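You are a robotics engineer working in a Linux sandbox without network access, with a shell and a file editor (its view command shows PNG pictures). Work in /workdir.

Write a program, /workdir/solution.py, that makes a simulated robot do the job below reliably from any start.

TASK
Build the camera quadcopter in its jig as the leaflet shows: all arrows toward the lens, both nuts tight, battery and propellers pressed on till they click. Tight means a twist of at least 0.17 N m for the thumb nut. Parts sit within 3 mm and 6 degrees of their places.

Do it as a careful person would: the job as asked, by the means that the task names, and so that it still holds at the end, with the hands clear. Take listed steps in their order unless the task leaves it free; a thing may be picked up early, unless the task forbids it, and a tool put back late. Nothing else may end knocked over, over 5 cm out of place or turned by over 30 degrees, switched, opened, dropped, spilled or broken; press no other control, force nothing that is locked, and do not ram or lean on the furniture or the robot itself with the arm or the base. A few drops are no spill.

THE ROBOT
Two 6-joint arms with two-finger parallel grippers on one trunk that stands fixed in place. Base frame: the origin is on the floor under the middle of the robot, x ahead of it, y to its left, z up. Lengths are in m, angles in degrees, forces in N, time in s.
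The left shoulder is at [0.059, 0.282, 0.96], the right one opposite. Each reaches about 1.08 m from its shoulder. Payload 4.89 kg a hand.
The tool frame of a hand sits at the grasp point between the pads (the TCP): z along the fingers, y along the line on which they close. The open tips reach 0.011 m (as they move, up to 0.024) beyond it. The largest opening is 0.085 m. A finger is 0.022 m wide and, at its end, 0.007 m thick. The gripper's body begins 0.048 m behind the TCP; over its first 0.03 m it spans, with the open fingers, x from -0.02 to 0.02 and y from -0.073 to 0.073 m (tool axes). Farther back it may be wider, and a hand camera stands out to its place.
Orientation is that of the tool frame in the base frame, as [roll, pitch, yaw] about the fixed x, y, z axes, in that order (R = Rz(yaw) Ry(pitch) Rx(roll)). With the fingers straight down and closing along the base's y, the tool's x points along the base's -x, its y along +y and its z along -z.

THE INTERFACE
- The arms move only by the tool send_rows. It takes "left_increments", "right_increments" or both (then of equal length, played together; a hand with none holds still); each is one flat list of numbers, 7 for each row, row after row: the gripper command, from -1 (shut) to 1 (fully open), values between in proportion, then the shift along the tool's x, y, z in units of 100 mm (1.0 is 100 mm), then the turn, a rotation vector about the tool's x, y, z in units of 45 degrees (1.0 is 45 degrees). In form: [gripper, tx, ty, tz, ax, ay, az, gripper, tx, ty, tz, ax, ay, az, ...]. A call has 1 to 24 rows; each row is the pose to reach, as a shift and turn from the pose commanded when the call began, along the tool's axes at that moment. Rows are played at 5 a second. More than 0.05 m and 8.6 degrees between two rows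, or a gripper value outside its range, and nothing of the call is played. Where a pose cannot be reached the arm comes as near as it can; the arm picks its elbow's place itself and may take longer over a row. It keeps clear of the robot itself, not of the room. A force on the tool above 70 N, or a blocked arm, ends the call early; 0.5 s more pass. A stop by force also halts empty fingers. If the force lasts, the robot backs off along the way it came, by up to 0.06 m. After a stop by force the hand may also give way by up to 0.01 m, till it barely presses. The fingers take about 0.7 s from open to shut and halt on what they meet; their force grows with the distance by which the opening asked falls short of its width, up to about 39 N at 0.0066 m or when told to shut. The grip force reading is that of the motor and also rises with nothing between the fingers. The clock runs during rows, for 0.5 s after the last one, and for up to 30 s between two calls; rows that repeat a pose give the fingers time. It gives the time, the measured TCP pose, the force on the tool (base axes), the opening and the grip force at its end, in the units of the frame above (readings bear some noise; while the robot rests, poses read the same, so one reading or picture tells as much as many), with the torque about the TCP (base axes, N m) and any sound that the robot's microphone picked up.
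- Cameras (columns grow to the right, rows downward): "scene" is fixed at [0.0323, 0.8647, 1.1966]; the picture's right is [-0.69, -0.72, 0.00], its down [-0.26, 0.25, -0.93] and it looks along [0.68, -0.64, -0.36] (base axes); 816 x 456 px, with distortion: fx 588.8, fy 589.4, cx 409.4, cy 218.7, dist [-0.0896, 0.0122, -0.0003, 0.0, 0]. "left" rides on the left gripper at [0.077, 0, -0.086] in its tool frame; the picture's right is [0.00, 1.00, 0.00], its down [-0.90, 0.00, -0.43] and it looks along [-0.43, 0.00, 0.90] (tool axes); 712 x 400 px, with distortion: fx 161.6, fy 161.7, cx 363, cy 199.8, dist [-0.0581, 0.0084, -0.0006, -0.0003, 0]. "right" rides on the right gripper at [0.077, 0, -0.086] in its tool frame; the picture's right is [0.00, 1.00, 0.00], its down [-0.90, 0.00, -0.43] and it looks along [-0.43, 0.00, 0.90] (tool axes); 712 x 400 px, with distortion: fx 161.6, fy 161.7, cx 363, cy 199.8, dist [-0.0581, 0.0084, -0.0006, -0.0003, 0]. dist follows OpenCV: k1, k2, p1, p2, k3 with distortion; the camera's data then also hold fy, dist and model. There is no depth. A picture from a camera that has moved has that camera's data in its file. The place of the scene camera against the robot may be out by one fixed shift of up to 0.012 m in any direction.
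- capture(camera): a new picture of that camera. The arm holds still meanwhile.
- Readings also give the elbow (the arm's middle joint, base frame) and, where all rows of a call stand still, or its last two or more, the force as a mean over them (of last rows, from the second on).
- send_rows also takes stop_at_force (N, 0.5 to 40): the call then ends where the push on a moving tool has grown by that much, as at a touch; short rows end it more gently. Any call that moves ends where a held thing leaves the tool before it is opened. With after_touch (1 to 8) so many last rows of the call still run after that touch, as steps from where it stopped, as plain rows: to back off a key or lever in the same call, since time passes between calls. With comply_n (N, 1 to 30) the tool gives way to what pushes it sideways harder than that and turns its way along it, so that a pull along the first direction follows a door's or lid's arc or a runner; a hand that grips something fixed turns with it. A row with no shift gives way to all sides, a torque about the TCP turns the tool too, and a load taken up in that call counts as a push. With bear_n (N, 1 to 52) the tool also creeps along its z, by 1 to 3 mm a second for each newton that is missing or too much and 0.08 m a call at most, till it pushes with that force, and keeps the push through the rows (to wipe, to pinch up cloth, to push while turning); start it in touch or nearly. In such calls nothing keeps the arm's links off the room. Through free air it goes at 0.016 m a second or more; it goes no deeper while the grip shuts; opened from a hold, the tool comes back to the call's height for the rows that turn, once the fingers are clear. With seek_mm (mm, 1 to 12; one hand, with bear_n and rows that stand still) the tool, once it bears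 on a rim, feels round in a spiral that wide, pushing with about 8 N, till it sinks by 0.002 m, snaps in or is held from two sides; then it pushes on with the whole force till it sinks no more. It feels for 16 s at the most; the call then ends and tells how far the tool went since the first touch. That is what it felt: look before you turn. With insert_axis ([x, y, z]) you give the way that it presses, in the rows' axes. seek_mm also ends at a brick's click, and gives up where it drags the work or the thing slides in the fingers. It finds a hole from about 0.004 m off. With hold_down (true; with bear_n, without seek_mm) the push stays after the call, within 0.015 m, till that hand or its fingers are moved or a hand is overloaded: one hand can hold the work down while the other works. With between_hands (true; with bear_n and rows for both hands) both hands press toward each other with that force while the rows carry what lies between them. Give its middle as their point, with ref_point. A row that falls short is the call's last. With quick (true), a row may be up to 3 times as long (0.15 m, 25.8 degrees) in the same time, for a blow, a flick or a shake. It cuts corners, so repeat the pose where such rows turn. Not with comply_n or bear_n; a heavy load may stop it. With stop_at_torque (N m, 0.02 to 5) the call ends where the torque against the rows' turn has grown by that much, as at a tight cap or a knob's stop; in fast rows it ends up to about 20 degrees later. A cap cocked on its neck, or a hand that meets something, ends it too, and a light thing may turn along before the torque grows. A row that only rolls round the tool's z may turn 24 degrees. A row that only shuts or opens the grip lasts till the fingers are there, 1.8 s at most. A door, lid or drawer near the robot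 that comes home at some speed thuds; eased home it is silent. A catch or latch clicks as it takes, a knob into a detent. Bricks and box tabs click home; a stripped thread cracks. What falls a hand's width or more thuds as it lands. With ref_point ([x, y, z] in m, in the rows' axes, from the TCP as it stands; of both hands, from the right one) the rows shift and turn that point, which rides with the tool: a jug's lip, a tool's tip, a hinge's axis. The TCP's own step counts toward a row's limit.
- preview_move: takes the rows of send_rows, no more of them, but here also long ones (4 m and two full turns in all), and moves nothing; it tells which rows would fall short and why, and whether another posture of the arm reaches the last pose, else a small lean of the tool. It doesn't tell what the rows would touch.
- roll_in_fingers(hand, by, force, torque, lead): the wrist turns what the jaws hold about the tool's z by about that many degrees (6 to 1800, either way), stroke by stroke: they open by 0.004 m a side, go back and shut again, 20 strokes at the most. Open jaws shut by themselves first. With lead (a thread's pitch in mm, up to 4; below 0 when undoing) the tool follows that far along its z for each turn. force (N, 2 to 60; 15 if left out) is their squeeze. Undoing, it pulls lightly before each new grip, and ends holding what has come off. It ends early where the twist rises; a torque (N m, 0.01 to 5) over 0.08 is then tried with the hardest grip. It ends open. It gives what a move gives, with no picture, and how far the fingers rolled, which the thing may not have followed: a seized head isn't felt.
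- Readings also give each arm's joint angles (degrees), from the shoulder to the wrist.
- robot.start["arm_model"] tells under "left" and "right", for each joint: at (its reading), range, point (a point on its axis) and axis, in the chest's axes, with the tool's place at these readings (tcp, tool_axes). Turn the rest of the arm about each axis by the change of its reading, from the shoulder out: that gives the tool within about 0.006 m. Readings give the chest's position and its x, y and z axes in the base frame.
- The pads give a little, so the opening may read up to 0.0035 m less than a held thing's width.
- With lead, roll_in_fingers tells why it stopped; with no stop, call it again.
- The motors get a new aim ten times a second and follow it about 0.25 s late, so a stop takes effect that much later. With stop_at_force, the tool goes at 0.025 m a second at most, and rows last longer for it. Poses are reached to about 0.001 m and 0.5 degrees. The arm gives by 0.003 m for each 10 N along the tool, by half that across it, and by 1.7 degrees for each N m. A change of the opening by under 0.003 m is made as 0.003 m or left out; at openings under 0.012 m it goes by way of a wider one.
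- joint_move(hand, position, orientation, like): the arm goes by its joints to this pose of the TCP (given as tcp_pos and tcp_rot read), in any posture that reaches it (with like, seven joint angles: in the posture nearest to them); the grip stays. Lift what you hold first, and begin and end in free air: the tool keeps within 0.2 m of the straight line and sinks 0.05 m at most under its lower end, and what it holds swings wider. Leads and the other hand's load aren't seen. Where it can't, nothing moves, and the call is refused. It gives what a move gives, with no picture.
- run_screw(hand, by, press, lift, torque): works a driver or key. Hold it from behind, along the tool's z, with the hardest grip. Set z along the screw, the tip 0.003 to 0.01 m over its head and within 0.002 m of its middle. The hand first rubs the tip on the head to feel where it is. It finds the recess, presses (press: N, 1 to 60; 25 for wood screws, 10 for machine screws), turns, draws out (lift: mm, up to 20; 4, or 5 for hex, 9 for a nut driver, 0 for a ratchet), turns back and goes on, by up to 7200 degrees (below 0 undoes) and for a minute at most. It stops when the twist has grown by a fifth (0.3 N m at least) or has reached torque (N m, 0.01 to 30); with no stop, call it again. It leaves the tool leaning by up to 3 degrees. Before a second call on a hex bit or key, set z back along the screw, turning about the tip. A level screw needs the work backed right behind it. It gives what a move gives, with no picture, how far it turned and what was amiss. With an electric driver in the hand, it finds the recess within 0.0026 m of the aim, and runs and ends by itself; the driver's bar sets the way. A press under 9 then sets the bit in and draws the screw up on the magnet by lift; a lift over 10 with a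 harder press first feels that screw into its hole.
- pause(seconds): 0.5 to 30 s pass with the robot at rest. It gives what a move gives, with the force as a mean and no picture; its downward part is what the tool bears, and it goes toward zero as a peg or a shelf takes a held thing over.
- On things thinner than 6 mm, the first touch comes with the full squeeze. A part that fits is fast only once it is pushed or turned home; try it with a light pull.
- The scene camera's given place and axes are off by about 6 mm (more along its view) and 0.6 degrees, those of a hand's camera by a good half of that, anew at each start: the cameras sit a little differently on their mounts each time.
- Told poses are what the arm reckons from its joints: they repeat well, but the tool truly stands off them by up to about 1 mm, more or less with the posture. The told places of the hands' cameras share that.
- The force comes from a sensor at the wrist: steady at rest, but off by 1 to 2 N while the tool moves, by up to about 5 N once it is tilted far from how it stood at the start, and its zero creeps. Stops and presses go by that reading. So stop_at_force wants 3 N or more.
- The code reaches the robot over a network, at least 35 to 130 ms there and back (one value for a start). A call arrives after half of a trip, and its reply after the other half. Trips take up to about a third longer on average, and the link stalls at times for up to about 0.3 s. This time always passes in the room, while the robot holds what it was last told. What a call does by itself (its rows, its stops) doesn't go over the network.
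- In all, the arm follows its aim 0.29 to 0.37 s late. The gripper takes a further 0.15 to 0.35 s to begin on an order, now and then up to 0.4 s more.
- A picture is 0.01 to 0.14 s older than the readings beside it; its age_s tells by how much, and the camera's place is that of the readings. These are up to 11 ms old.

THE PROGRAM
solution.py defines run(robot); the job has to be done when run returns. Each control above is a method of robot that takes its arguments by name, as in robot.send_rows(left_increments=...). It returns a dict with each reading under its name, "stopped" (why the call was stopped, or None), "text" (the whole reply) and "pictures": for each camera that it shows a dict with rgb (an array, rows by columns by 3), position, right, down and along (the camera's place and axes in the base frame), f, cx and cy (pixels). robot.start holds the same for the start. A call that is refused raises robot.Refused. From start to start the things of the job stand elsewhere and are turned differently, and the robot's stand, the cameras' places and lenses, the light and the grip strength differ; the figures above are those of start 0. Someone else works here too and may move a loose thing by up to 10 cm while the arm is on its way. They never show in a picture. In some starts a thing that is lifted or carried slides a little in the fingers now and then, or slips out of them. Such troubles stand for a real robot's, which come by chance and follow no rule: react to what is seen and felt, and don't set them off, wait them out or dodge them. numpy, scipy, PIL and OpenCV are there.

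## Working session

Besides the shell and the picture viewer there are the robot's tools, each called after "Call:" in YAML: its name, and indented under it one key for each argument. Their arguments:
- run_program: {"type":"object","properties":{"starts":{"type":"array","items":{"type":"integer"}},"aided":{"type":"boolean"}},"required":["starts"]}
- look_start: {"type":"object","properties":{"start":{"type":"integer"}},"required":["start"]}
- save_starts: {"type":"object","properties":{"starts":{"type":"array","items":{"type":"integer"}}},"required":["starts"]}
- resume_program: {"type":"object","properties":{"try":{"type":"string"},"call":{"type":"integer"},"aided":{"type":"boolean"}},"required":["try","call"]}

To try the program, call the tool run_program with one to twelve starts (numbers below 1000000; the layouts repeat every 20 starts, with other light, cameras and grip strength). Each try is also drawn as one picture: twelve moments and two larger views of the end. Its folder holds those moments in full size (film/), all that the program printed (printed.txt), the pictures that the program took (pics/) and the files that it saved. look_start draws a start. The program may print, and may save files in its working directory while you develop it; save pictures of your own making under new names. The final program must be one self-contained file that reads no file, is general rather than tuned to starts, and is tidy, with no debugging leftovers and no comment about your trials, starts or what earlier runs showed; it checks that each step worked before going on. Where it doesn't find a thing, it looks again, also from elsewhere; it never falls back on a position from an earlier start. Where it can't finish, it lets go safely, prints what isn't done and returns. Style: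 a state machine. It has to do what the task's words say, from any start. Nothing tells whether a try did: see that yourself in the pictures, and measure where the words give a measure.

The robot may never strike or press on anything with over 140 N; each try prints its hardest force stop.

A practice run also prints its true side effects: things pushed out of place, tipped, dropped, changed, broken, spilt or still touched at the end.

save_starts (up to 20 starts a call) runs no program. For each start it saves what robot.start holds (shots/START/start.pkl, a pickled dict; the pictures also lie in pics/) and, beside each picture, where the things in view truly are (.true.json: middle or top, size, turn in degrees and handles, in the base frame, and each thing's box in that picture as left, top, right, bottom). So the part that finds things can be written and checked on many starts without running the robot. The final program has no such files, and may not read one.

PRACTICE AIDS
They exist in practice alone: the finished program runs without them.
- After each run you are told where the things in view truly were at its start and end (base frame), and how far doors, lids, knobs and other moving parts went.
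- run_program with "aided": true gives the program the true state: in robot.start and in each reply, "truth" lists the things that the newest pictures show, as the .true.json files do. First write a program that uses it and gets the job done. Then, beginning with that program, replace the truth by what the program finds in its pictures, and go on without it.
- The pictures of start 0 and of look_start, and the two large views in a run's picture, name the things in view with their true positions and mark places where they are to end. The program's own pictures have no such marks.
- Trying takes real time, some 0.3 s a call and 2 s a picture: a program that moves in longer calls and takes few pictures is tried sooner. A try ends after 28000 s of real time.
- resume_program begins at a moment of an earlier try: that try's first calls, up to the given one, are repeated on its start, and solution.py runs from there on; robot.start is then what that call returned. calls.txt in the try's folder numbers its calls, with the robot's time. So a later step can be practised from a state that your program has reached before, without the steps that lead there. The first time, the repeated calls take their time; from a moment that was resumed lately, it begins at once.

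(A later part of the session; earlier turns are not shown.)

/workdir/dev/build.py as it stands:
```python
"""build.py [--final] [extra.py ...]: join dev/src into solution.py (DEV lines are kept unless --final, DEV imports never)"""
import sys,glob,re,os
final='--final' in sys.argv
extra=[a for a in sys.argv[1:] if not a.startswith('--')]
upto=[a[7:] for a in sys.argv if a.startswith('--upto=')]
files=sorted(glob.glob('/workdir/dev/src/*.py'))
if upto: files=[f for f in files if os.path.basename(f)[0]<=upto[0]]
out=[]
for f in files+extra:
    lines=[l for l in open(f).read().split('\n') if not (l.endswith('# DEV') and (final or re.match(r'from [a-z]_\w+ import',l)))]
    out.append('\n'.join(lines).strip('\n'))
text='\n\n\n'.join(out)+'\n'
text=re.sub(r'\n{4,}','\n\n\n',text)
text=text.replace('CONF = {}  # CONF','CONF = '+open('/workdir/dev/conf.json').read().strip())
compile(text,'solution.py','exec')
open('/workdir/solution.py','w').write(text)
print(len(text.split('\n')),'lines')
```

```bash
cd /workdir/dev/src; cat i_plan.py
```

```text
from h_world import *  # DEV


# ---------------------------------------------------------------- how each part is held, and where it goes

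class Grip:
    """A way to hold a part: how the tool is turned in the part's frame, and where the fingertips end (mm)."""

    def __init__(self, rotation, tip, width, cost, pitch=0):
        self.tool = frame(rotation, tip * MM - tip_reach(width * MM) * rotation[:, 2])
        self.width, self.pitch, self.cost = width * MM, pitch, cost
        self.down = -Z


def grip_from_above(spot, width, yaw, pitch, cost, aside=0.0):
    """A grip whose pads reach down to a spot (mm), turned by yaw and pitched about their line."""
    rotation = turn(Z, yaw) @ DOWN @ turn(Y, pitch)
    rising = rotation[:, 0] * np.sign(rotation[2, 0])
    tip = np.array(spot) + aside * rotation[:, 0] + rising * (6, 6, 11.2)
    return Grip(rotation, tip, width, cost + abs(pitch) / 12, abs(pitch))


def grips(spots, width, yaws, cost=0.0, pitches=(0, 12, 24, 36), aside=0.0):
    """Grips at each of the spots, the earlier spots preferred."""
    return [grip_from_above(spot, width, yaw, pitch, cost + 0.25 * rank, aside) for rank, spot in enumerate(spots)
            for yaw in yaws for pitch in sorted({sign * p for p in pitches for sign in (-1, 1)})]


ONE, ACROSS, SQUARE, ROUND = (0,), (0, 180), (0, 90, 180, 270), range(0, 360, 20)
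BOARD_GRIPS = grips([(0, 0, 1.5), (0, 0, 3.5)], 40.2, ACROSS) + grips([(0, 0, 1.5), (0, 0, 3.5)], 40.2, (90, 270), 0.5)
HUB_GRIPS = grips([(0, 0, 1.5), (0, 0, 3.5), (0, 0, 5.5)], 14, ONE) + grips([(0, 0, 8.8)], 14, (0, 45, 90, 135), 4, (0, 20))
GRIPS = {ARM: grips([(x, 0, low) for low in (1.5, 3.5) for x in (47, 42, 80, 30, 68)], 15.8, ACROSS)
              + grips([(MOTOR, 0, 14)], 29.4, ROUND, 4),
         CLAMP: grips([(x, 0, low) for x in (3, -3, 15, -15, 28, -28) for low in (-3, -1, 0.6)], 56.2, ACROSS)
                + grips([(66, 0, 4)], 26.6, SQUARE, 4),
         SPEED: BOARD_GRIPS, FLIGHT: BOARD_GRIPS, GREEN: HUB_GRIPS, ORANGE: HUB_GRIPS,
         LENS: grips([(0, 0, 10), (0, 0, 13)], 19.6, ACROSS),
         SLEEVE: [grip for aside in (0, -4, 4) for grip in grips([(0, 0, 11)], 12.7, ONE, abs(aside) / 10, aside=aside)],
         DECK: grips([(0, 0, -2.5), (0, 0, 0.5), (6, 0, 0.5), (-6, 0, 0.5), (0, 0, 3)], 36.6, ACROSS),
         NUT: grips([(0, 0, 8.5), (0, 0, 5)], 24.6, ONE, pitches=(0, 3, 12, 24, 36)),
         BATTERY: grips([(0, 0, 10), (8, 0, 10), (-8, 0, 10)], 29.6, ONE) + grips([(0, 0, 10)], 56.4, (90,), 4)}


def presses(top):
    """Ways to press on a part's top: the fingertips, a little apart, leave room for a shaft."""
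    return [grip_from_above((0, 0, top), 8, 0, pitch, 0, 5 * np.sign(pitch)) for pitch in (0, 12, -12, 24, -24, 36, -36)]


PRESSES = {BATTERY: presses(22.3), GREEN: presses(13), ORANGE: presses(13)}

# The faces by which a part can be pinched from any side, the better ones first: the spot between them, their axis, the width.
BOARD_FACES = [(offset * along + 4.6 * Z, axis, 40.2) for offset in (0, -11, 11) for along, axis in ((X, Y), (Y, X))]
HUB_FACES = [((0, 0, 6.5), Y, 14), ((0, 0, 10.7), X, 14), ((0, 4.5, 6.5), Z, 13), ((0, -4.5, 6.5), Z, 13),
             ((0, 0, 2.3), Y, 14), ((0, 0, 0.6), X, 14)]
FACES = {ARM: [((80, 0, 5), Y, 15.8), ((MOTOR, 0, 19), Y, 29.4), ((MOTOR, 0, 19), X, 29.4), ((75, 0, 5), Z, 10.3),
               ((40, 0, 5), Z, 10.3), ((40, 0, 5), Y, 15.8)],
         CLAMP: [((x, 0, 1.5), Y, 56.2) for x in (3, -42, 66)] + [((-28, y, 1.5), Z, 3) for y in (-21, 21)],
         DECK: [((x, 0, 1.6), Y, 36.4) for x in (0, -44, 60)] + [((-40, y, 1.6), Z, 3.2) for y in (-11, 11)],
         SPEED: BOARD_FACES, FLIGHT: BOARD_FACES, GREEN: HUB_FACES, ORANGE: HUB_FACES,
         LENS: [((0, 0, 11), Y, 19.6), ((5.2, 0, 13.7), X, 29.9), ((0, 0, 11), Z, 22)],
         SLEEVE: [((0, 0, 13), Y, 12.7), ((0, 0, 20), Y, 12.7)],
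         NUT: [((0, 0, 9), Y, 24.6), ((0, 0, 7), Z, 14)],
         BATTERY: [((x, 0, 11), Y, 29.6) for x in (0, -14, 14)] + [((0, 0, 11), X, 56.4)]}

# Directions that may point down, in the tool frame, when a part is let go; and errors that the outcome has to bear.
LEANS = np.array([(pitch, roll) for pitch in range(-70, 71, 5) for roll in (0, -25, 25, -50, 50)])
SPILLS = np.array([turn(Y, pitch) @ turn(X, roll) @ Z for pitch, roll in LEANS])
WOBBLES = np.array([np.eye(3)] + [turn(axis, 8) for axis in (X, -X, Y, -Y)])


@functools.lru_cache(maxsize=None)
def pinches(kind):
    """Grips from all round, each with the way down at which letting go leaves the part nearest to upright."""
    model, found = kind.model, []
    for (rank, (spot, axis, width)), sign, angle, depth, aside in itertools.product(
            enumerate(FACES[kind]), (1, -1), range(0, 360, 15), (1.5, 4, 8), (0, -6, 6, -9.5, 9.5)):
        rotation = align(Y, sign * axis) @ turn(Y, angle)
        grip = Grip(rotation, spot + rotation @ (aside, 0, depth), width, 3 / depth + (aside / 8) ** 2 + max(0, rank - 3))
        shapes = [hand_shape(round(width + spare)) for spare in (2.6, 9)]
        if min(shape.nearest(apply(inverse(grip.tool), model.skin), MM) for shape in shapes) < 0.4 * MM:
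            continue
        downs = SPILLS @ rotation.T
        hand = apply(grip.tool, np.vstack([shapes[0].vertices, WRIST.vertices]))
        room = (downs @ model.vertices.T).max(1) - (downs @ hand.T).max(1)
        rests = model.settled(SPILLS @ WOBBLES @ rotation.T)
        askew = np.degrees(np.arccos(np.clip(-rests[..., 2], -1, 1))).max(0)
        fall = np.maximum(0, model.stature(downs) - model.stature(rests[0])) / MM
        costs = 4 * (askew > 5) + askew / 15 + 0.9 * np.sqrt(fall) + (LEANS / (45, 25)) ** 2 @ (1, 1) + np.where(room > MM, 0, np.inf)
        if costs.min() < np.inf:
            grip.down, grip.cost = downs[costs.argmin()], grip.cost + costs.min()
            found.append(grip)
    return found


class Step:
    """One part to be fitted, and its seat in the jig.

    It meets its guides at `entry` over the seat, may come to rest at `rest` over it, and is felt down to `sink` below it (mm).
    """

    def __init__(self, stage, kind, seat, entry, rest=1.6, sink=3.0, yaw=0.0, turns=None, pitch=36, carrier=None):
        self.stage, self.kind, self.pitch = stage, kind, pitch
        self.entry, self.rest, self.sink = entry * MM, rest * MM, sink * MM
        self.seat, self.turns = frame(turn(Z, yaw), np.array(seat) * MM), turns or kind.spins
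        self.carrier, self.part = carrier, None

    def place(self, world):
        return (self.carrier.part if self.carrier else world.jig).pose @ self.seat

    def holds(self, pose, seat):
        """Whether a part at this pose sits on the seat, if not yet fast."""
        off = difference(pose @ frame(origin=self.kind.model.centre), seat @ frame(origin=self.kind.model.centre))
        twist = np.degrees(abs(off[5])) if self.kind.period and not self.carrier else 0
        return np.linalg.norm(off[:2]) < 3 * MM and -6 * MM < off[2] < self.rest + 2 * MM and max(tilt(pose), twist) < 7


def leaflet_steps():
    arms = [Step(1, ARM, (0, 0, 18), 9.5, yaw=np.degrees(np.arctan2(j, i))) for i, j in CORNERS]
    return [*arms,
            Step(2, CLAMP, (0, 0, 28.4), 43.6),
            Step(3, SPEED, (0, 0, 31.5), 21),
            Step(4, LENS, (66, 0, 31.5), 8.2, sink=0.3),
            Step(5, FLIGHT, (0, 0, 40.8), 12),
            *[Step(6, SLEEVE, (STUD * side, 0, 31.5), 40.5, rest=4.5) for side in (-1, 1)],
            Step(7, DECK, (0, 0, 57.8), 14.2),
            *[Step(8, NUT, (STUD * side, 0, 61), 11, rest=6.5, pitch=3) for side in (-1, 1)],
            Step(9, BATTERY, (0, 0, 61), 8, rest=6.8),
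            *[Step(10, ORANGE if i == j else GREEN, (MOTOR, 0, 29.5), 14.5, rest=3.5, turns=range(0, 360, 30), carrier=arm)
              for (i, j), arm in zip(CORNERS, arms)]]


# ---------------------------------------------------------------- choosing what to do next

ASKEW = 25    # degrees of tilt from which a part has to be stood up before it can be fitted


class Access:
    """A hand with a grip on a part at some pose: what it costs, how wide the fingers may open, what is in the way."""

    def __init__(self, hand, grip, pose, cost):
        self.hand, self.grip, self.pose, self.cost = hand, grip, pose, cost
        self.tool = pose @ grip.tool
        self.opening, self.blockers = None, None


class Move:
    """A part's way from where it lies to a step's seat or, with no step, to a free place on the table."""

    def __init__(self, part, cost, taking, leaving, step=None):
        self.part, self.cost, self.taking, self.leaving, self.step = part, cost, taking, leaving, step
        self.hand = taking.hand


class Planner:
    """Finds hands, grips and free places by which a part can be taken and put."""

    BLOCKED, DETOUR, FRESH = 8, 4, 2    # costs: of a thing in the way, of a stop on the way, of a new look

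    def __init__(self, world):
        self.world, self.steps = world, leaflet_steps()
        self.seen = set()     # the parts measured from near by since the last move, each with the hand that did so
        self.misfit = None    # a part that lies on its seat, but has to be put on anew

    def due(self):
        """The open steps of the earliest stage that has any."""
        todo = [step for step in self.steps if not step.part]
        return [step for step in todo if step.stage == todo[0].stage]

    def reachable(self, grip_list, poses, rise=0.03, hands=None):
        """Every hand and grip that reaches one of the (pose, cost) pairs, the cheapest first."""
        options, pairs = [], list(itertools.product(poses, grip_list))
        tools = np.array([pose @ grip.tool for (pose, _), grip in pairs])
        lean = np.degrees(np.arccos(np.clip(-tools[:, 2, 2], -1, 1)))
        for hand in hands or self.world.hands:
            slack, roll = hand.posture(tools)
            slack = np.minimum(slack, hand.posture(frame(origin=rise * Z) @ tools)[0])
            strain = lean / 30 + np.maximum(0, 1 - slack / 0.05) + np.maximum(0, abs(roll) - 120) / 60 + abs(roll) / 1000
            options += [Access(hand, pairs[i][1], pairs[i][0][0], pairs[i][0][1] + strain[i])
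                        for i in np.flatnonzero((slack > 3 * MM) & (lean < 73))]
        return sorted(options, key=lambda access: access.cost)

    def check(self, access, part, margins):
        """Whether the fingers have room, if need be once loose things are cleared away; completes the access."""
        if access.blockers is None:
            world, tool, width = self.world, access.tool, access.grip.width
            access.blockers, shut, best = [], access.hand.bodies(tool, width), np.inf
            if world.height(shut) < 0.2 * MM:
                access.cost = np.inf
                return False
            within = 0.15 + 0.35 * np.hypot(*tool[:2, 2])
            fixed = world.cloud(world.things(part, *world.loose), tool[:3, 3], within + 0.1)
            loose = {thing: world.cloud([thing], tool[:3, 3], within) for thing in world.loose if thing is not part}
            for rank, margin in enumerate(margins):
                bodies = shut[:1] + access.hand.bodies(tool, width + 2 * margin)
                rooms = {thing: world.room(bodies, cloud, 3 * MM) for thing, cloud in loose.items() if len(cloud)}
                blockers = [thing for thing, room in rooms.items() if room < 0.6 * MM]
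                room = min([world.room(bodies, fixed, 3 * MM)] + [rooms[thing] for thing in rooms if thing not in blockers])
                cost = 0.4 * rank + 0.3 * (3 - room / MM) + self.BLOCKED * len(blockers)
                if room > 0.4 * MM and cost < best and world.height(bodies) > 0:
                    best, access.opening, access.blockers = cost, width + 2 * margin, blockers
                if best < 0.4 * (rank + 1):
                    break
            access.cost += best
        return access.cost < np.inf

    def in_the_way(self, part, pose, rise):
        """The loose things that a part would meet on its way straight up from a pose."""
        bodies = [(part.model, shifted(pose, lift * Z)) for lift in np.arange(rise, 0.045, 0.003)]
        return [thing for thing in self.world.loose if thing is not part
                and self.world.room(bodies, self.world.cloud([thing]), 2 * MM) < 1.5 * MM]

    def takings(self, part, pose=None, grip_list=None):
        poses = [((part.pose if pose is None else pose) @ twin, 0) for twin in part.kind.twins]
        accesses = self.reachable(grip_list or GRIPS[part.kind], poses)
        for access in accesses:
            access.cost += self.FRESH * ((part, access.hand) not in self.seen)
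        return sorted(accesses, key=lambda access: access.cost)

    def can_take(self, access, part):
        return self.check(access, part, (5 * MM, 3.5 * MM, 2.2 * MM))

    def can_leave(self, access, part):
        return self.check(access, part, (3 * MM, 1.8 * MM))

    def seatings(self, step):
        seat = step.place(self.world)
        poses = [(seat @ frame(turn(Z, yaw)), 0.02 * abs(wrap(2 * yaw)) * bool(step.carrier)) for yaw in step.turns]
        return self.reachable([grip for grip in GRIPS[step.kind] if grip.pitch <= step.pitch], poses, step.entry + 6 * MM)

    def cheapest(self, accesses, usable, part, limit=np.inf):
        """The access that costs least once its room is counted, if any is usable below the limit."""
        best = None
        for access in accesses:
            if access.cost < limit - 0.3 and usable(access, part) and access.cost < limit:
                best, limit = access, access.cost
        return best

    def best_move(self, part, takings, leavings, step=None):
        """The cheapest way, if any, to take a part and leave it again with one hand and grip."""
        best, limit, groups = None, np.inf, {}
        for side, accesses in enumerate((takings, leavings)):
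            for access in accesses:
                groups.setdefault((access.hand, access.grip), ([], []))[side].append(access)
        pairs = [(grip.cost + ends[0][0].cost + ends[1][0].cost, grip, *ends)
                 for (_, grip), ends in groups.items() if all(ends)]
        for least, grip, takings, leavings in sorted(pairs, key=lambda pair: pair[0]):
            if least > limit - 0.3:
                break
            taking = self.cheapest(takings, self.can_take, part, limit - grip.cost)
            leaving = taking and self.cheapest(leavings, self.can_leave, part, limit - grip.cost - taking.cost)
            if leaving:
                limit = grip.cost + taking.cost + leaving.cost
                best = Move(part, limit, taking, leaving, step)
        return best

    def free_places(self, part, down=-Z):
        """(pose, cost) pairs at which a part could stand on the bare table with this direction of its own pointing down."""
        world, step, places = self.world, 5 * MM, []
        grid = plan_grid(world.jig.pose[:3, 3], (0.45, 0.7), step)

        def cells(points):
            return tuple(np.clip(np.rint((points[..., k] - grid[0, 0, k]) / step), 0, grid.shape[1 - k] - 1).astype(int)
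                         for k in (1, 0))

        bare = inset(world.rim, grid) > 0.015
        bare[cells(world.cloud(world.things(part)))] = False
        room, spots = ndimage.distance_transform_edt(bare) * step, grid[::4, ::4].reshape(-1, 3)
        detour = sum(np.linalg.norm((spots - end)[:, :2], axis=1) for end in (part.centre, world.jig.pose[:3, 3]))
        strain = np.maximum(0, np.mean([np.linalg.norm((spots - hand.base)[:, :2], axis=1) for hand in world.hands], 0) - 0.66)
        for yaw in range(0, 360, 30):
            pose = lying(part.model, turn(Z, yaw) @ align(down, -Z))
            least = room[cells(spots[:, None] + apply(pose, part.model.skin[::7]))].min(1)
            costs = 2 * detour + 12 * strain + 60 * np.maximum(0, 0.045 - least)
            good = np.flatnonzero(least > 0.019)
            places += [(shifted(pose, spots[i]), costs[i]) for i in good[np.argsort(costs[good])][:150:3]]
        return sorted(places, key=lambda place: place[1])

    def relay(self, part, takings, onward=None):
        """A move to a free place; with onward (accesses to a seat), one from which the part can go on to that seat."""
        best, tries = None, 0
        for pose, cost in self.free_places(part) if self.cheapest(takings, self.can_take, part) else ():
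            if best and (tries > 12 or cost > best.cost):
                break
            move = self.best_move(part, takings, self.reachable(GRIPS[part.kind], [(pose, cost)]))
            if move and onward:
                sequel = self.best_move(part, self.takings(part, pose), onward)
                move.cost += sequel.cost - self.FRESH if sequel else np.inf
            tries += bool(best)
            if move and move.cost < (best.cost if best else np.inf):
                best = move
        return best

    def leaving_for(self, part, taking):
        """The best access by which a part, once taken so, can be left on a free place."""
        leavings = self.reachable([taking.grip], self.free_places(part, taking.grip.down), hands=[taking.hand])
        return self.cheapest(leavings, self.can_leave, part, self.BLOCKED + 4)

    def putting_down(self, move):
        """A move that takes the part now held to a free place instead."""
        leaving = self.leaving_for(move.part, move.taking)
        return leaving and not leaving.blockers and Move(move.part, leaving.cost, move.taking, leaving)

    def turning(self, part):
        """A move that leaves a part on a free place, as near upright as one grip can turn it."""
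        takings = self.takings(part, grip_list=pinches(part.kind))
        for taking in takings:
            taking.cost += taking.grip.cost
        takings.sort(key=lambda taking: taking.cost)
        for _ in range(12):
            taking = self.cheapest(takings, self.can_take, part)
            leaving = taking and self.leaving_for(part, taking)
            if leaving or not taking:
                return leaving and Move(part, taking.cost + leaving.cost, taking, leaving)
            takings = [other for other in takings if other.hand is not taking.hand
                       or angle_between(other.grip.tool[:3, 2], taking.grip.tool[:3, 2]) > 5 or other.grip.down @ taking.grip.down < 0.99]
        return None

    def clearing(self, part):
        """A move that gets a part out of the way."""
        return tilt(part.pose) < ASKEW and self.relay(part, self.takings(part)) or self.turning(part)

    def shut_in(self, move):
        """The loose things that could hardly be got at any more once a part is on its seat."""
        if not move.step:
            return []
        outline = cKDTree(apply(move.leaving.pose, move.part.model.skin)[:, :2])
        return [thing for thing in self.world.loose if thing is not move.part
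                and (outline.query(thing.centre[:2])[0] < 0.035 or outline.query(thing.skin[:, :2])[0].min() < 5 * MM)]

    def unhindered(self, move, waiting=()):
        """The move itself or, if loose things hinder it, a move that clears one of them away."""
        if not move:
            return None
        part, blockers = move.part, move.taking.blockers + move.leaving.blockers
        nuisances = self.in_the_way(part, part.pose, 4 * MM) + self.in_the_way(part, move.leaving.pose, 0) + self.shut_in(move)
        for thing in blockers + nuisances:
            clearing = thing not in waiting and self.unhindered(self.clearing(thing), (*waiting, part))
            if clearing:
                return clearing
        return None if blockers else move

    def staying(self, step):
        """A move of no length, if a loose part has come to lie on a step's seat."""
        for part in (part for part in self.world.loose if part.kind is step.kind and part is not self.misfit):
            seatings = self.seatings(step) if self.world.on_jig(part) else []
            near = [access for access in seatings if step.holds(part.pose, access.pose)]
            leaving = self.cheapest(near, self.can_leave, part)
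            if leaving:
                return Move(part, 0, leaving, leaving, step)
        return None

    def next_move(self):
        """The move that does most for one of the steps that are due, if there is one."""
        return next(filter(None, itertools.chain(map(self.staying, self.due()), map(self.move_for, self.due()))), None)

    def move_for(self, step):
        """The move that brings a step nearest to being done, if there is one."""
        world, seatings = self.world, self.seatings(step)
        strays = [thing for thing in world.loose if world.on_jig(thing)]
        for stray in strays:
            move = (stray.kind is not step.kind or tilt(stray.pose) > ASKEW) and self.unhindered(self.clearing(stray))
            if move:
                return move
        parts = [part for part in world.loose if part.kind is step.kind]
        takings = {part: self.takings(part) for part in parts if tilt(part.pose) < ASKEW}
        moves = list(filter(None, (self.best_move(part, takings[part], seatings, step) for part in takings)))
        if min((move.cost for move in moves), default=np.inf) > self.FRESH + self.DETOUR + 2:
            for move in filter(None, (self.relay(part, takings[part], seatings) for part in takings)):
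                move.cost += self.DETOUR
                moves.append(move)
        moves.sort(key=lambda move: (move.part not in strays, move.cost))
        return next(filter(None, map(self.unhindered, itertools.chain(moves, map(self.turning, parts)))), None)
```

```bash
cd /workdir/dev/src; cat j_look.py
```

```text
from i_plan import *  # DEV


# ---------------------------------------------------------------- looking round

SLIDING = (np.array([1, 0.3, 2]) * MM, (0.2, 3, 0.3))


def facing(direction):
    """Fingers down, with the camera looking along this direction."""
    return turn(Z, np.degrees(np.arctan2(direction[1], direction[0]))) @ DOWN


def upright(tool):
    """The nearest rotation to the tool's with the fingers no more than 20 degrees from straight down."""
    lean = 180 - tilt(tool)
    return tool[:3, :3] if lean < 20 else turn(np.cross(tool[:3, 2], -Z), lean - 20) @ tool[:3, :3]


class Lookout:
    """Takes pictures with the hands' cameras and keeps the world up to date with them."""

    def __init__(self, world, planner):
        self.world, self.planner = world, planner

    def find_jig(self):
        for ahead, lean in ((0.65, 12), (0.75, 20), (0.55, 5)):
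            views = []
            for hand in sorted(self.world.hands, key=lambda hand: hand.pose[1, 3] * hand.outward):
                hand.move(frame(turn(Y, -lean) @ DOWN, (ahead, 0.19 * hand.outward, 1.02)), pace=2)
                views.append(hand.look())
            pose, match = find_jig(views)
            if match > 0.45:
                self.world.jig, self.world.fixtures = Thing(JIG, pose), [Thing(UNSEEN, pose)]
                return True
        return False

    def circle_jig(self, hand):
        """Views of the jig from several sides."""
        centre, views = self.world.jig.pose[:3, 3], []
        radial = unit((centre - hand.base) * [1, 1, 0])
        for yaw, short, height, lean in ((-80, 0.05, 0.17, 0), (0, 0.15, 0.15, 25), (0, 0.04, 0.19, 0),
                                         (70, 0.1, 0.17, 15), (140, 0.03, 0.16, 0)):
            ahead = turn(Z, yaw * hand.outward) @ radial
            views += self.world.observe(hand, centre, centre - short * ahead + height * Z,
                                        turn(np.cross(ahead, Z), lean) @ facing(ahead), 0.07)
        return views

    def sweep(self, hand, shift=0.0):
        """Views of the hand's half of the table."""
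        views = []
        for row, aside in enumerate((0.44, 0.27, 0.09)):
            for ahead in (-0.17, -0.01, 0.15)[::-1 if row % 2 else 1]:
                spot = self.world.jig.pose[:3, 3] + (ahead + shift / 2, (aside + shift) * hand.outward, 0)
                views += self.world.observe(hand, spot, spot + 0.2 * Z, facing(X), 0.06)
        return views

    def touch_table(self, hand, views):
        """The table's height, felt at a bare spot near the jig."""
        world = self.world
        plan = Plan(views, world.jig.pose[:3, 3], (0.22, 0.4), 5 * MM)
        spots = plan.grid[ndimage.distance_transform_edt(np.pad(plan.layer("table", 0) > 0.6, 1))[1:-1, 1:-1] * plan.step > 0.034]
        spots = spots[np.argsort(np.linalg.norm(spots - world.jig.pose[:3, 3] + 0.1 * X, axis=1))]
        for spot in spots[::10][:4]:
            hand.opening = 22 * MM
            tool = frame(facing(spot - hand.base), spot + tip_reach(hand.opening) * Z)
            if hand.reaches(shifted(tool, 0.07 * Z)):
                world.travel(hand, shifted(tool, 0.05 * Z))
                touched = (hand.feel(shifted(tool, 4 * MM * Z), -Z, 5 * MM, 4)
                           or hand.feel(shifted(tool, -5 * MM * Z), -Z, 0.5 * MM, 3))
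                note("touch", hand.side, (hand.pose[:3, 3] - tool[:3, 3]) / MM, hand.force, hand.width / MM)  # DEV
                height = hand.pose[2, 3] - tip_reach(hand.width)
                hand.move(shifted(tool, 0.05 * Z))
                if touched and abs(height - world.table) < 3 * MM:
                    return height
        return world.table

    def calibrate(self, hand, first):
        """Learn how the hand's camera sits. Gives the views taken, which cover the hand's half of the table."""
        world, agreed = self.world, self.world.jig.pose
        close = self.circle_jig(hand)
        world.jig.pose, hand.mount, match = calibrate(close, agreed, hand.mount, 10 * MM)
        note("calibrated", hand.side, world.jig.pose[:3, 3] / MM, mmdeg(difference(hand.mount, np.eye(4))), match)  # DEV
        if match < 0.35:
            world.jig.pose, hand.mount = agreed, np.eye(4)
            raise Setback(f"the {hand.side} camera does not show the jig as it should")
        views = close + self.sweep(hand)
        felt = shifted(world.jig.pose, (self.touch_table(hand, views) - world.table) * Z)
        felt, hand.mount, match = calibrate(close, felt, hand.mount, 0.003 * MM)
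        note("felt", hand.side, felt[:3, 3] / MM, mmdeg(difference(hand.mount, np.eye(4))), match)  # DEV
        world.jig.pose = frame(turn(Z, heading(felt)), felt[:3, 3]) if first else agreed
        hand.bias = world.jig.pose[:3, 3] - felt[:3, 3]
        hand.pose = shifted(hand.pose, hand.bias)
        for view in views:
            view.tool, view.screens = shifted(view.tool, hand.bias), [(model, shifted(pose, hand.bias)) for model, pose in view.screens]
            view.remount(hand.mount)
        return views

    def map_table(self, views):
        """Find the table's rim, the leaflet and the trays."""
        world = self.world
        plan = Plan(views, apply(world.jig.pose, (-0.03, 0, 0)), (0.29, 0.63), 5 * MM)
        world.rim = plan.tabletop()
        pose, match = find_leaflet(views, world.jig.pose)
        world.fixtures = [Thing(LEAFLET, pose)] if match > 0.35 else world.fixtures
        for kind in TRAYS:
            world.fixtures += search(kind, 1, plan, world.things(), world.rim)
        for rest in (tray for tray in world.fixtures if tray.kind is REST):
            showing = best_views(views, rest.centre, 6)
            rest.pose = max((rest.pose @ frame(turn(Z, yaw)) for yaw in SQUARE),
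                            key=lambda pose: support([Outline(view, RAILS, pose).measure(2) for view in showing], 1.2))

    def missing(self, kind):
        return kind.count - sum(thing.kind is kind for thing in self.world.things())

    def seats(self, kind):
        """Poses at which a part of this kind would stand on a seat that is due, or be caught on its guides."""
        return [shifted(step.place(self.world), share * step.entry * Z)
                for step in self.planner.due() if step.kind is kind for share in (0, 0.4, 0.75)]

    def nearest_hand(self, point):
        return min(self.world.hands, key=lambda hand: np.linalg.norm(hand.base - point) + 0.1 * np.linalg.norm(hand.pose[:3, 3] - point))

    def scan_table(self, views, undisturbed=False):
        """Find the missing parts in views of the whole table; for those that don't stand upright, follow up their colours."""
        world = self.world
        plan = Plan(views, apply(world.jig.pose, (-0.03, 0, 0)), (0.27, 0.6))
        for kind in filter(self.missing, PARTS):
            for thing in search(kind, self.missing(kind), plan, world.things(), world.rim):
                thing.doubtful = not undisturbed or tilt(thing.pose) > ASKEW
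                world.loose += [thing] * (thing.quality > PLAUSIBLE)
        for kind in filter(self.missing, PARTS):
            for spot in [*plan.clues(kind, [thing for thing in world.things() if thing.kind not in TRAYS], world.rim), world.jig.pose[:3, 3]]:
                if self.missing(kind):
                    self.look_round(self.nearest_hand(spot), spot)

    def find_parts(self, views, centre, half):
        """Add to the world those missing parts that the views show round a point: first the upright, then the others."""
        world, plan, hints = self.world, Plan(views, centre, half), {}
        for kind in filter(self.missing, PARTS):
            found = search(kind, self.missing(kind), plan, world.things(), world.rim)
            hints[kind] = [thing.pose for thing in found] + self.seats(kind)
            for thing in found:
                thing.doubtful = True
                world.loose += [thing] * (thing.quality > SURE)
        for kind in PARTS:
            for _ in range(self.missing(kind)):
                thing = Rummage(kind, views, world.things(), centre, half, world.rim).best(hints[kind])
                if not thing:
                    break
                thing.doubtful = True
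                world.loose.append(thing)

    def close_views(self, hand, part, like, count, height=0.125):
        views, size = [], min(part.model.radius, 0.04)
        for ahead, aside in ((0.015, 0.03), (0.04, -0.03), (-0.005, -0.01), (0.02, -0.11), (0.02, 0.11))[:count]:
            eye = part.centre + like @ (ahead, aside, 0) + height * Z
            views += self.world.observe(hand, part.centre, eye, like, size, 0.14)
        return views

    def examine(self, part):
        """Look at a part from several sides to learn which way up it lies. It is forgotten if it isn't there."""
        world, part.doubtful = self.world, False
        hand = self.nearest_hand(part.centre)
        views = self.close_views(hand, part, facing(part.centre - hand.base), 5, 0.14)
        if len(views) > 1:
            centre, half = np.r_[part.centre[:2], world.table], 1.5 * part.model.radius + 0.03
            found = Rummage(part.kind, views, world.things(part), centre, half, world.rim).best([part.pose] + self.seats(part.kind))
            if found:
                part.pose, part.quality = found.pose, found.quality
                note("examined", part.kind.name, part.centre / MM, tilt(part.pose), part.quality, len(views))  # DEV
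                show(views, part.model, part.pose, screens_near(part, world.things()))  # DEV
            else:
                world.loose.remove(part)
                self.look_round(hand, part.centre)

    def remeasure(self, part, views):
        """Bring a loose part's pose up to date. False if the views don't show it there."""
        world = self.world
        others = world.things(part)
        tried = [refine(Thing(part.model, part.pose @ lookalike, part.kind), views, others, world.table, (7, 5, 3, 2, 1.5), 1)
                 for lookalike in part.kind.lookalikes]
        best = max(tried, key=lambda thing: thing.quality)
        note("remeasure", part.kind.name, len(views), [round(t.quality, 2) for t in tried], mmdeg(difference(best.pose, part.pose)), tilt(best.pose))  # DEV
        if best.quality > PLAUSIBLE:
            note("grounded", hover(best, others, world.table) / MM)  # DEV
            part.pose, part.quality = grounded(best, others, world.table).pose, best.quality
        return best.quality > PLAUSIBLE

    def inspect(self, hand, part, like):
        """Measure a loose part and its neighbours from near by. False, and the part forgotten, if it is not there."""
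        world = self.world
        views = self.close_views(hand, part, like, 2 if tilt(part.pose) < 1 else 3)
        if not views:
            raise Setback(f"the {hand.side} camera can't get near the {part.kind.name}")
        if not self.remeasure(part, views):
            world.loose.remove(part)
            self.look_round(hand, part.centre)
            return False
        show(views, part.model, part.pose, screens_near(part, world.things()))  # DEV
        for other in world.loose:
            near = other is not part and other.gap(part.centre[None])[0] < 0.045
            if near and len(best_views(views, other.centre, 2)) == 2:
                self.remeasure(other, views)
        return True

    def look_round(self, hand, centre):
        """Look for missing parts in the surroundings of a point."""
        world, views, centre = self.world, [], np.r_[centre[:2], self.world.table]
        like = facing(centre - hand.base)
        height = 0.24 if np.linalg.norm(centre - world.jig.pose[:3, 3]) < 0.2 else 0.2
        for i, j in CORNERS:
            spot = centre + like @ (0.06 * i, 0.06 * j, 0)
            views += world.observe(hand, spot, spot + height * Z, like, 0.06)
        self.find_parts(views, centre, 0.17)

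    def look_everywhere(self, shift):
        """Search the whole table for the parts that are missing, or no longer where they were."""
        world, views = self.world, []
        for hand in world.hands:
            views += self.sweep(hand, shift)
        for part in list(world.loose):
            showing = best_views(views, part.centre, 5)
            if len(showing) > 1 and not self.remeasure(part, showing):
                world.loose.remove(part)
        self.scan_table(views)

    def learn_hold(self, hand, level):
        """See how the part just gripped sits in the fingers, and how it looks there."""
        model, view = hand.load.model, hand.look().balance(self.world.jig.pose)
        spread = (np.array([0.15, 0.3, 0.1]) * MM, (0.1, 0.1, 0.5)) if level else (np.array([0.5, 0.3, 0.5]) * MM, (1, 1.5, 1.5))
        nominal = hand.hold  # DEV
        hand.hold = fit(model, hand.hold, [view.aboard()], (4, 3, 2, 1.5), spread)[0]
        hand.sight, outlines = fit(model, hand.hold, [view.aboard()], (3, 2, 1.5), SLIDING)
        note("hold", mmdeg(difference(hand.hold @ (m := frame(origin=model.centre)), nominal @ m)), "sight", mmdeg(difference(hand.sight @ m, nominal @ m)), quality(outlines))  # DEV
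        show([view], model, view.tool @ hand.hold)  # DEV
        return quality(outlines)

    def watch_hold(self, hand, views):
        """Follow a slide of the held part in the fingers. Gives how far its farthest point has moved."""
        model, aboard = hand.load.model, [view.aboard() for view in views]
        tip = frame(origin=(tip_reach(hand.width) - 4 * MM) * Z)
        slides = [tip @ frame(turn(Y, pitch), drop * MM * Z) @ inverse(tip) for pitch in (0, -12, 12) for drop in (0, 4, 8)]
        fits = [fit(model, slide @ hand.sight, aboard, (4, 3, 2, 1.5), SLIDING) for slide in slides]
        merits = [quality(outlines) * (1 if rank else 1.2) for rank, (_, outlines) in enumerate(fits)]
        sight = fits[np.argmax(merits)][0]
        before, after = (apply(pose, model.vertices) for pose in (hand.sight, sight))
        pixels = np.linalg.norm(aboard[0].project(after) - aboard[0].project(before), axis=1).mean()
        note("slide", mmdeg(difference(sight @ (m := frame(origin=model.centre)), hand.sight @ m)), "px", pixels, np.array(merits))  # DEV
        show(views[-1:], model, views[-1].tool @ sight)  # DEV
        if pixels < 1:
            return 0.0
        hand.hold, hand.sight = sight @ inverse(hand.sight) @ hand.hold, sight
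        return np.linalg.norm(after - before, axis=1).max()

    def views_beside(self, hand, hover):
        """Views of a seat from both sides of a hover over it, past the held part."""
        world, views = self.world, []
        cloud = world.cloud(world.things(hand.load), hover[:3, 3], 0.35)
        for side in sorted((1, -1), key=lambda side: side * hover[:3, 1] @ (hover[:3, 3] - hand.pose[:3, 3])):
            poses = [shifted(hover, unit(hover[:3, 0] * [1, 1, 0]) * -back + hover[:3, 1] * side * aside + rise * Z)
                     for aside, back, rise in itertools.product((0.028, 0.012, 0), (0.035, 0), (0, 0.015, 0.03))]
            pose = next((pose for pose in poses if hand.reaches(pose) and world.clearance(hand, pose, cloud, 6 * MM) > 4 * MM), hover)
            world.travel(hand, pose, settle=2)
            views.append(hand.look().balance(world.jig.pose))
        return views

    def measure_seat(self, step, views, part, pose):
        """How a step's seat has to be moved to agree with views that also show a part, at a pose for each view."""
        world = self.world
        if step.carrier:
            anchors, model, place = [step.carrier.part], ARM.model, step.carrier.part.pose
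        else:
            anchors, place = [world.jig] + [thing for thing in world.seated if thing.kind is not ARM], world.jig.pose
            model = Model([solid.moved(inverse(place) @ thing.pose) for thing in anchors for solid in thing.model.solids])
        screens = screens_near(Thing(model, place), world.things(part, *anchors))
        views = [copy.copy(view) for view in views]
        for view in views:
            view.screens = view.screens + [(part.model, pose(view))]
        seen, outlines = fit(model, place, views, (4, 3, 2, 1.5), (np.array([2, 2, 0.3]) * MM, (0.03, 0.03, 1.5)), screens)
        note("seat", mmdeg(difference(seen @ step.seat, place @ step.seat)), support(outlines))  # DEV
        show(views, model, seen, screens)  # DEV
        return seen @ inverse(place)
```

```bash
cd /workdir/dev/src; cat k_job.py
```

```text
from j_look import *  # DEV


# ---------------------------------------------------------------- the job

class Job:
    """The state machine: each state does one thing, checks it, and returns the next state."""

    TWIST = 0.26     # N m on the nuts
    PATIENCE = 10    # setbacks borne without a part being fitted
    EFFORT = 45      # moves planned without a part being fitted

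    def __init__(self, robot):
        self.robot = robot
        self.world = World([Hand(robot, side) for side in ("left", "right")])
        self.planner = Planner(self.world)
        self.lookout = Lookout(self.world, self.planner)
        self.steps = self.planner.steps  # DEV
        self.move = self.seat = self.seen = None
        self.surveyed = self.mounted = self.fast = False
        self.setbacks = self.efforts = self.searches = self.unfound = self.aims = self.fastenings = self.put_downs = 0

    def run(self, state):
        while state:
            TAG[:] = [state.__name__, self.move and self.move.part.kind.name]  # DEV
            note(f"== {state.__name__} t={max(h.reply['time'] for h in self.world.hands):.0f} call={CALLS[0]} cpu={time.process_time():.0f}")  # DEV
            try:
                state = state()
            except (Setback, self.robot.Refused) as trouble:
                print(f"Setback in {state.__name__}: {trouble}")
                note(f"SETBACK {trouble}")  # DEV
                self.setbacks += 1
                state = self.recover if self.setbacks < self.PATIENCE else self.finish

    def survey(self):
        """Find the jig, learn the cameras' mounts, and find all that lies on the table."""
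        world, views = self.world, []
        if not self.lookout.find_jig():
            raise Setback("the jig is not in sight")
        for hand in sorted(world.hands, key=lambda hand: np.linalg.norm(hand.base - world.jig.pose[:3, 3])):
            views += self.lookout.calibrate(hand, not views)
        self.lookout.map_table(views)
        self.surveyed = True
        self.lookout.scan_table(views, undisturbed=True)
        note("found", [(t.kind.name[:3], round(t.quality, 2)) for t in world.loose])  # DEV
        return self.choose

    def choose(self):
        """Plan the next move for the earliest stage of the leaflet that is still open."""
        checkpoint(self)  # DEV
        self.efforts += 1
        if not self.planner.due() or self.efforts > self.EFFORT:
            return self.finish
        if any(part.doubtful for part in self.world.loose):
            return self.examine
        if sum(map(self.lookout.missing, PARTS)) > self.unfound:
            return self.search
        self.move = move = self.planner.next_move()
        if not move:
            return self.search
        note("choose", move.part.kind.name, "fit" if move.step else "relay", move.hand.side, move.cost, move.taking.grip.pitch, move.part.centre, move.leaving.tool[:3, 3], "tilts", np.array([tilt(move.part.pose), tilt(move.leaving.pose), 180 - tilt(move.taking.tool), 180 - tilt(move.leaving.tool)]).round())  # DEV
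        if move.taking is move.leaving:
            self.seat, move.hand.clicks = move.leaving.pose, 0
            self.mount()
            return self.verify
        return self.take if (move.part, move.hand) in self.planner.seen else self.inspect

    def examine(self):
        """Make sure of a part that has fallen or toppled, or that showed badly from afar."""
        self.planner.seen.clear()
        self.lookout.examine(next(part for part in self.world.loose if part.doubtful))
        return self.choose

    def search(self):
        """With a part lost or no move in sight, go over the whole table again, from other places than before."""
        self.searches += 1
        if self.searches > 4:
            return self.finish
        self.lookout.look_everywhere((0.06, -0.05, 0.02, -0.02)[self.searches - 1])
        self.planner.seen, self.unfound = set(), sum(map(self.lookout.missing, PARTS))
        note("found", [(t.kind.name[:3], round(t.quality, 2)) for t in self.world.loose])  # DEV
        return self.choose

    def inspect(self):
        """See from near by that the part is still there, and just how it lies."""
        hand, part = self.move.hand, self.move.part
        hand.opening = self.move.taking.opening
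        if self.lookout.inspect(hand, part, upright(self.move.taking.tool)):
            self.planner.seen.add((part, hand))
        return self.choose

    def take(self):
        """Grip the part and lift it clear."""
        hand, part, taking = self.move.hand, self.move.part, self.move.taking
        self.planner.seen, self.planner.misfit, self.aims, self.put_downs = set(), None, 0, 0
        hand.opening, way = taking.opening, taking.tool[:3, 2]
        self.world.travel(hand, shifted(taking.tool, -0.026 * way), settle=2)
        hand.feel(taking.tool, way, 4 * MM, 4)
        note("down", mmdeg(difference(hand.pose, taking.tool)), hand.force)  # DEV
        if hand.short_of(taking.tool, way) > 2.5 * MM:
            raise Setback(f"the fingers met something on their way to the {part.kind.name}")
        hand.set_opening(0)
        note("shut", hand.width / MM, taking.grip.width / MM, hand.force, hand.reply[hand.side + "_gripper_force"])  # DEV
        if abs(hand.width - taking.grip.width) > 2.5 * MM:
            raise Setback(f"the fingers did not close on the {part.kind.name} as they should")
        aside = difference(inverse(hand.pose) @ taking.tool, np.eye(4)) * [1, 0, 1, 0, 1, 0]
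        hand.load, hand.held_width = part, hand.width
        hand.hold, hand.clicks = nudged(np.eye(4), aside) @ inverse(taking.grip.tool), 0
        self.lookout.learn_hold(hand, tilt(part.pose) < 1)
        gripped, rise = hand.pose, max(0.022, self.world.headroom(part, part.pose) + 6 * MM)
        if hand.feel(shifted(gripped, rise * Z), Z, 5 * MM, 6):
            hand.feel(gripped, -Z, 2 * MM, 6)
            self.let_go(taking.opening)
            raise Setback(f"the {part.kind.name} did not come up freely")
        return self.aim if self.move.step else self.set_down

    def let_go(self, opening):
        hand = self.move.hand
        hand.load = None
        if hand.opening < opening:
            hand.set_opening(opening)
        hand.back_off(0.03)

    def set_down(self):
        """Stand the held part on the free place chosen for it."""
        hand, part, leaving = self.move.hand, self.move.part, self.move.leaving
        self.world.travel(hand, shifted(leaving.pose @ inverse(hand.hold), 0.022 * Z), settle=2)
        self.lookout.watch_hold(hand, [hand.look().balance(self.world.jig.pose)])
        goal = leaving.pose @ inverse(hand.hold)
        hand.feel(shifted(goal, -4 * MM * Z), -Z, 2 * MM, 3.5)
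        note("set", mmdeg(difference(hand.pose, goal)), hand.force)  # DEV
        part.doubtful = max(tilt(part.pose), 10 * tilt(leaving.pose)) > ASKEW
        rotation = leaving.pose[:3, :3]
        rotation = align(rotation @ part.model.settled(-rotation[2]), -Z) @ rotation
        part.pose = shifted(lying(part.model, rotation), np.r_[apply(leaving.pose, part.model.centre)[:2], self.world.table])
        self.let_go(leaving.opening)
        return self.choose

    def aim(self):
        """Carry the part to its seat, and measure the two against each other."""
        hand, part, step = self.move.hand, self.move.part, self.move.step
        self.aims += 1
        views = self.lookout.views_beside(hand, shifted(self.move.leaving.pose @ inverse(hand.hold), (step.entry + 6 * MM) * Z))
        self.lookout.watch_hold(hand, views)
        self.seat = self.lookout.measure_seat(step, views, part, lambda view: view.tool @ hand.hold) @ self.move.leaving.pose
        return self.insert

    def insert(self):
        """Lower the part over its guides, feeling for them where it is stopped short."""
        hand, part, step = self.move.hand, self.move.part, self.move.step
        goal = self.seat @ inverse(hand.hold)
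        above = shifted(goal, (step.entry + 5 * MM) * Z)
        self.world.go(hand, above)
        line, sought = goal, np.inf
        while True:
            hand.feel(shifted(line, -step.sink * Z), -Z, 1.5 * MM, 4)
            if step.rest < hand.short_of(goal, -Z) < step.rest + 5.5 * MM:
                note("first", mmdeg(difference(hand.pose, goal)), hand.force)  # DEV
                hand.feel(shifted(line, -step.sink * Z), -Z, 0.7 * MM, 7)
            short = hand.short_of(goal, -Z)
            note("felt", mmdeg(difference(hand.pose, goal)), hand.force)  # DEV
            if short < step.rest:
                self.mount()
                return self.release if self.fast else self.screw if part.kind is NUT else self.push
            if short > min(sought - 2 * MM, step.entry + 2.5 * MM):
                break
            hand.seek(3)
            note("sought", mmdeg(difference(hand.pose, goal)), hand.force)  # DEV
            line, sought = shifted(hand.pose, -hand.short_of(goal, -Z) * Z), short
        hand.feel(shifted(hand.pose, hand.short_of(above, Z) * Z), Z, 5 * MM, 15)
        if self.aims > 1:
            raise Setback(f"the {part.kind.name} does not go onto its seat")
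        return self.aim

    def mount(self):
        """From now on the part is on its seat, and is never lifted again: it might take the rest along."""
        part = self.move.part
        part.pose, self.move.hand.load, self.mounted = self.seat, None, True
        self.fast, self.fastenings = part.kind is not NUT and part.kind not in PRESSES, 0

    def push(self):
        """Push the part down its seat while it is still in the fingers, for it to click home."""
        hand = self.move.hand
        if not hand.clicks:
            hand.bear(26)
            note("pushed", mmdeg(difference(hand.pose, self.seat @ inverse(hand.hold))), hand.clicks)  # DEV
        return self.release

    def screw(self):
        """Run the nut down its stud till it bears the twist, and try that once more."""
        hand = self.move.hand
        spot = np.r_[hand.pose[:2, 3], self.seat[2, 3] + 8.3 * MM + tip_reach(24 * MM)]
        for _ in range(10):
            reply = hand.read(self.robot.roll_in_fingers(hand=hand.side, by=420, lead=1, torque=self.TWIST))
            note("rolled", (hand.pose[:3, 3] - spot) / MM, hand.width / MM, hand.force, tilt(hand.pose))  # DEV
            hand.opening, why = max(hand.width, 30 * MM), str(reply["stopped"])
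            self.fast = "torque" in why and reply.get("fingers rolled", 0) < 45
            if self.fast or "nothing" in why:
                break
            if np.linalg.norm(hand.pose[:3, 3] - spot) > 0.8 * MM:
                hand.move(frame(hand.pose[:3, :3], spot))
        return self.release

    def release(self):
        """Let go of the part on its seat."""
        self.let_go(max(self.move.leaving.opening, self.move.hand.width + 3 * MM * (self.move.part.kind is NUT)))
        return self.verify

    def verify(self):
        """See that the part is on its seat, and fast if it has to be. If it isn't there, it counts as loose again."""
        hand, part, step = self.move.hand, self.move.part, self.move.step
        views = self.lookout.close_views(hand, part, upright(hand.pose), 2)
        self.seat = self.lookout.measure_seat(step, views, part, lambda view: part.pose) @ self.move.leaving.pose
        screens = screens_near(part, self.world.things())
        snug, free = (fit(part.model, self.seat, views, (5, 4, 3, 2, 1.5), spread, screens) for spread in ((0.3 * MM, 0.4), (3 * MM, 4)))
        pose, outlines = free if quality(free[1]) > 1.15 * quality(snug[1]) else snug
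        note("verify", mmdeg(difference(pose @ (m := frame(origin=part.model.centre)), self.seat @ m)), quality(outlines), "snug", quality(snug[1]), "free", quality(free[1]))  # DEV
        show(views, part.model, pose, screens)  # DEV
        self.seen = pose
        if part.kind in PRESSES and hand.clicks or part.kind is NUT and self.fast:
            return self.record
        if quality(outlines) < 0.25:
            self.mounted = False
            self.world.loose.remove(part)
            self.lookout.look_round(hand, part.centre)
            raise Setback(f"the {part.kind.name} is not to be seen on its seat")
        if step.holds(pose, self.seat):
            self.fastenings += 1
            if self.fast:
                return self.record
            if self.fastenings < 3:
                return self.regrip if part.kind is NUT else self.press
            if part.kind is NUT and pose[2, 3] < self.seat[2, 3] + 4 * MM:
                print("A thumb nut is on its thread, but does not take up the twist.")
                return self.finish
            self.planner.misfit = part
        part.pose, self.mounted = pose, False
        raise Setback(f"the {part.kind.name} has not gone home on its seat")

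    def regrip(self):
        """Bring the open fingers down round the nut on its stud."""
        hand, leaving = self.move.hand, self.move.leaving
        hand.opening, goal = 32 * MM, self.seat @ leaving.grip.tool
        self.world.go(hand, shifted(goal, 0.025 * Z), settle=2)
        if hand.feel(goal, -Z, 3 * MM, 4) and hand.short_of(goal, -Z) > 3 * MM:
            raise Setback("the fingers met something on their way to the thumb nut")
        return self.screw

    def press(self):
        """Press the part home with the fingertips, till it clicks."""
        hand, part, planner = self.move.hand, self.move.part, self.planner
        poses = [(self.seat @ frame(turn(Z, yaw)), 0) for yaw in part.kind.spins]
        accesses = planner.reachable(PRESSES[part.kind], poses, 0.02, [hand])
        for access in accesses:
            access.cost += access.grip.cost + angle_between(access.tool[:3, 0], hand.pose[:3, 0]) / 90
        pressing = min(accesses, key=lambda access: access.cost, default=None)
        if not pressing:
            raise Setback(f"the {part.kind.name} can't be pressed from here")
        hand.opening = pressing.grip.width
        self.world.go(hand, shifted(pressing.tool, 0.016 * Z), settle=2)
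        hand.feel(shifted(pressing.tool, -3 * MM * Z), -Z, 1.5 * MM, 4)
        if part.kind is BATTERY and tilt(self.seen) > 1.5:
            # One end lies on an end stop: draw it off.
            downhill = self.seat[:3, 0] * np.sign(self.seat[:3, 0] @ self.seen[:3, 2])
            hand.nudge(1.5 * MM * downhill - MM * Z)
        for force in (26, 38):
            if not hand.clicks:
                hand.bear(force)
                note("pressed", force, mmdeg(difference(hand.pose, pressing.tool)), hand.force, hand.clicks, hand.width / MM)  # DEV
        hand.move(shifted(pressing.tool, 0.02 * Z))
        return self.record if hand.clicks else self.verify

    def record(self):
        """Count the step as done."""
        part, step = self.move.part, self.move.step
        part.pose, step.part, self.mounted = self.move.leaving.pose, part, False
        self.world.loose.remove(part)
        self.world.seated.append(part)
        self.setbacks = self.efforts = self.searches = 0
        return self.choose

    def recover(self):
        """After a setback: put down what is held, or get the fingers clear and see what has become of the part."""
        self.planner.seen.clear()
        if not self.surveyed:
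            return self.survey
        if not self.move:
            return self.choose
        hand, part, world = self.move.hand, self.move.part, self.world
        hand.read(self.robot.pause(seconds=1))
        if hand.load and hand.gripping() and self.put_downs < 2:
            self.put_downs += 1
            self.move = self.planner.putting_down(self.move) or self.move
            if not self.move.step:
                return self.set_down
        lost, hand.load = hand.load, None
        if hand.opening == 0:
            hand.set_opening(max(hand.width + 5 * MM, self.move.taking.opening))
        if hand.pose[2, 3] < world.table + 0.12:
            hand.back_off(0.03)
        if lost:
            world.loose.remove(part)
            self.lookout.look_round(hand, hand.pose[:3, 3])
        return self.verify if self.mounted else self.choose

    def finish(self):
        """Put down what is still held, take the hands away, and say what is left undone."""
        world = self.world
        for hand in world.hands if world.jig else ():
            try:
                if hand.load and self.recover() == self.set_down:
                    self.set_down()
                world.park(hand)
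            except (Setback, self.robot.Refused) as trouble:
                print(f"The {hand.side} hand stays where it is: {trouble}")
        undone = [step.kind.name for step in self.planner.steps if not step.part]
        print("Not fitted: " + ", ".join(undone) if undone else "The quadcopter is built.")


def run(robot):
    job = Job(robot)
    job.run(job.survey)
```

```bash
cd /workdir; python dev/build.py dev/exp/harness.py; df -h /workdir | tail -1; free -m; du -sh runs
```

```text
2531 lines
/dev/vda        252G  9.5G   72G  12% /
               total        used        free      shared  buff/cache   available
Mem:            3984         384        2782          13        1052        3600
Swap:              0           0           0
8.0G	runs
```

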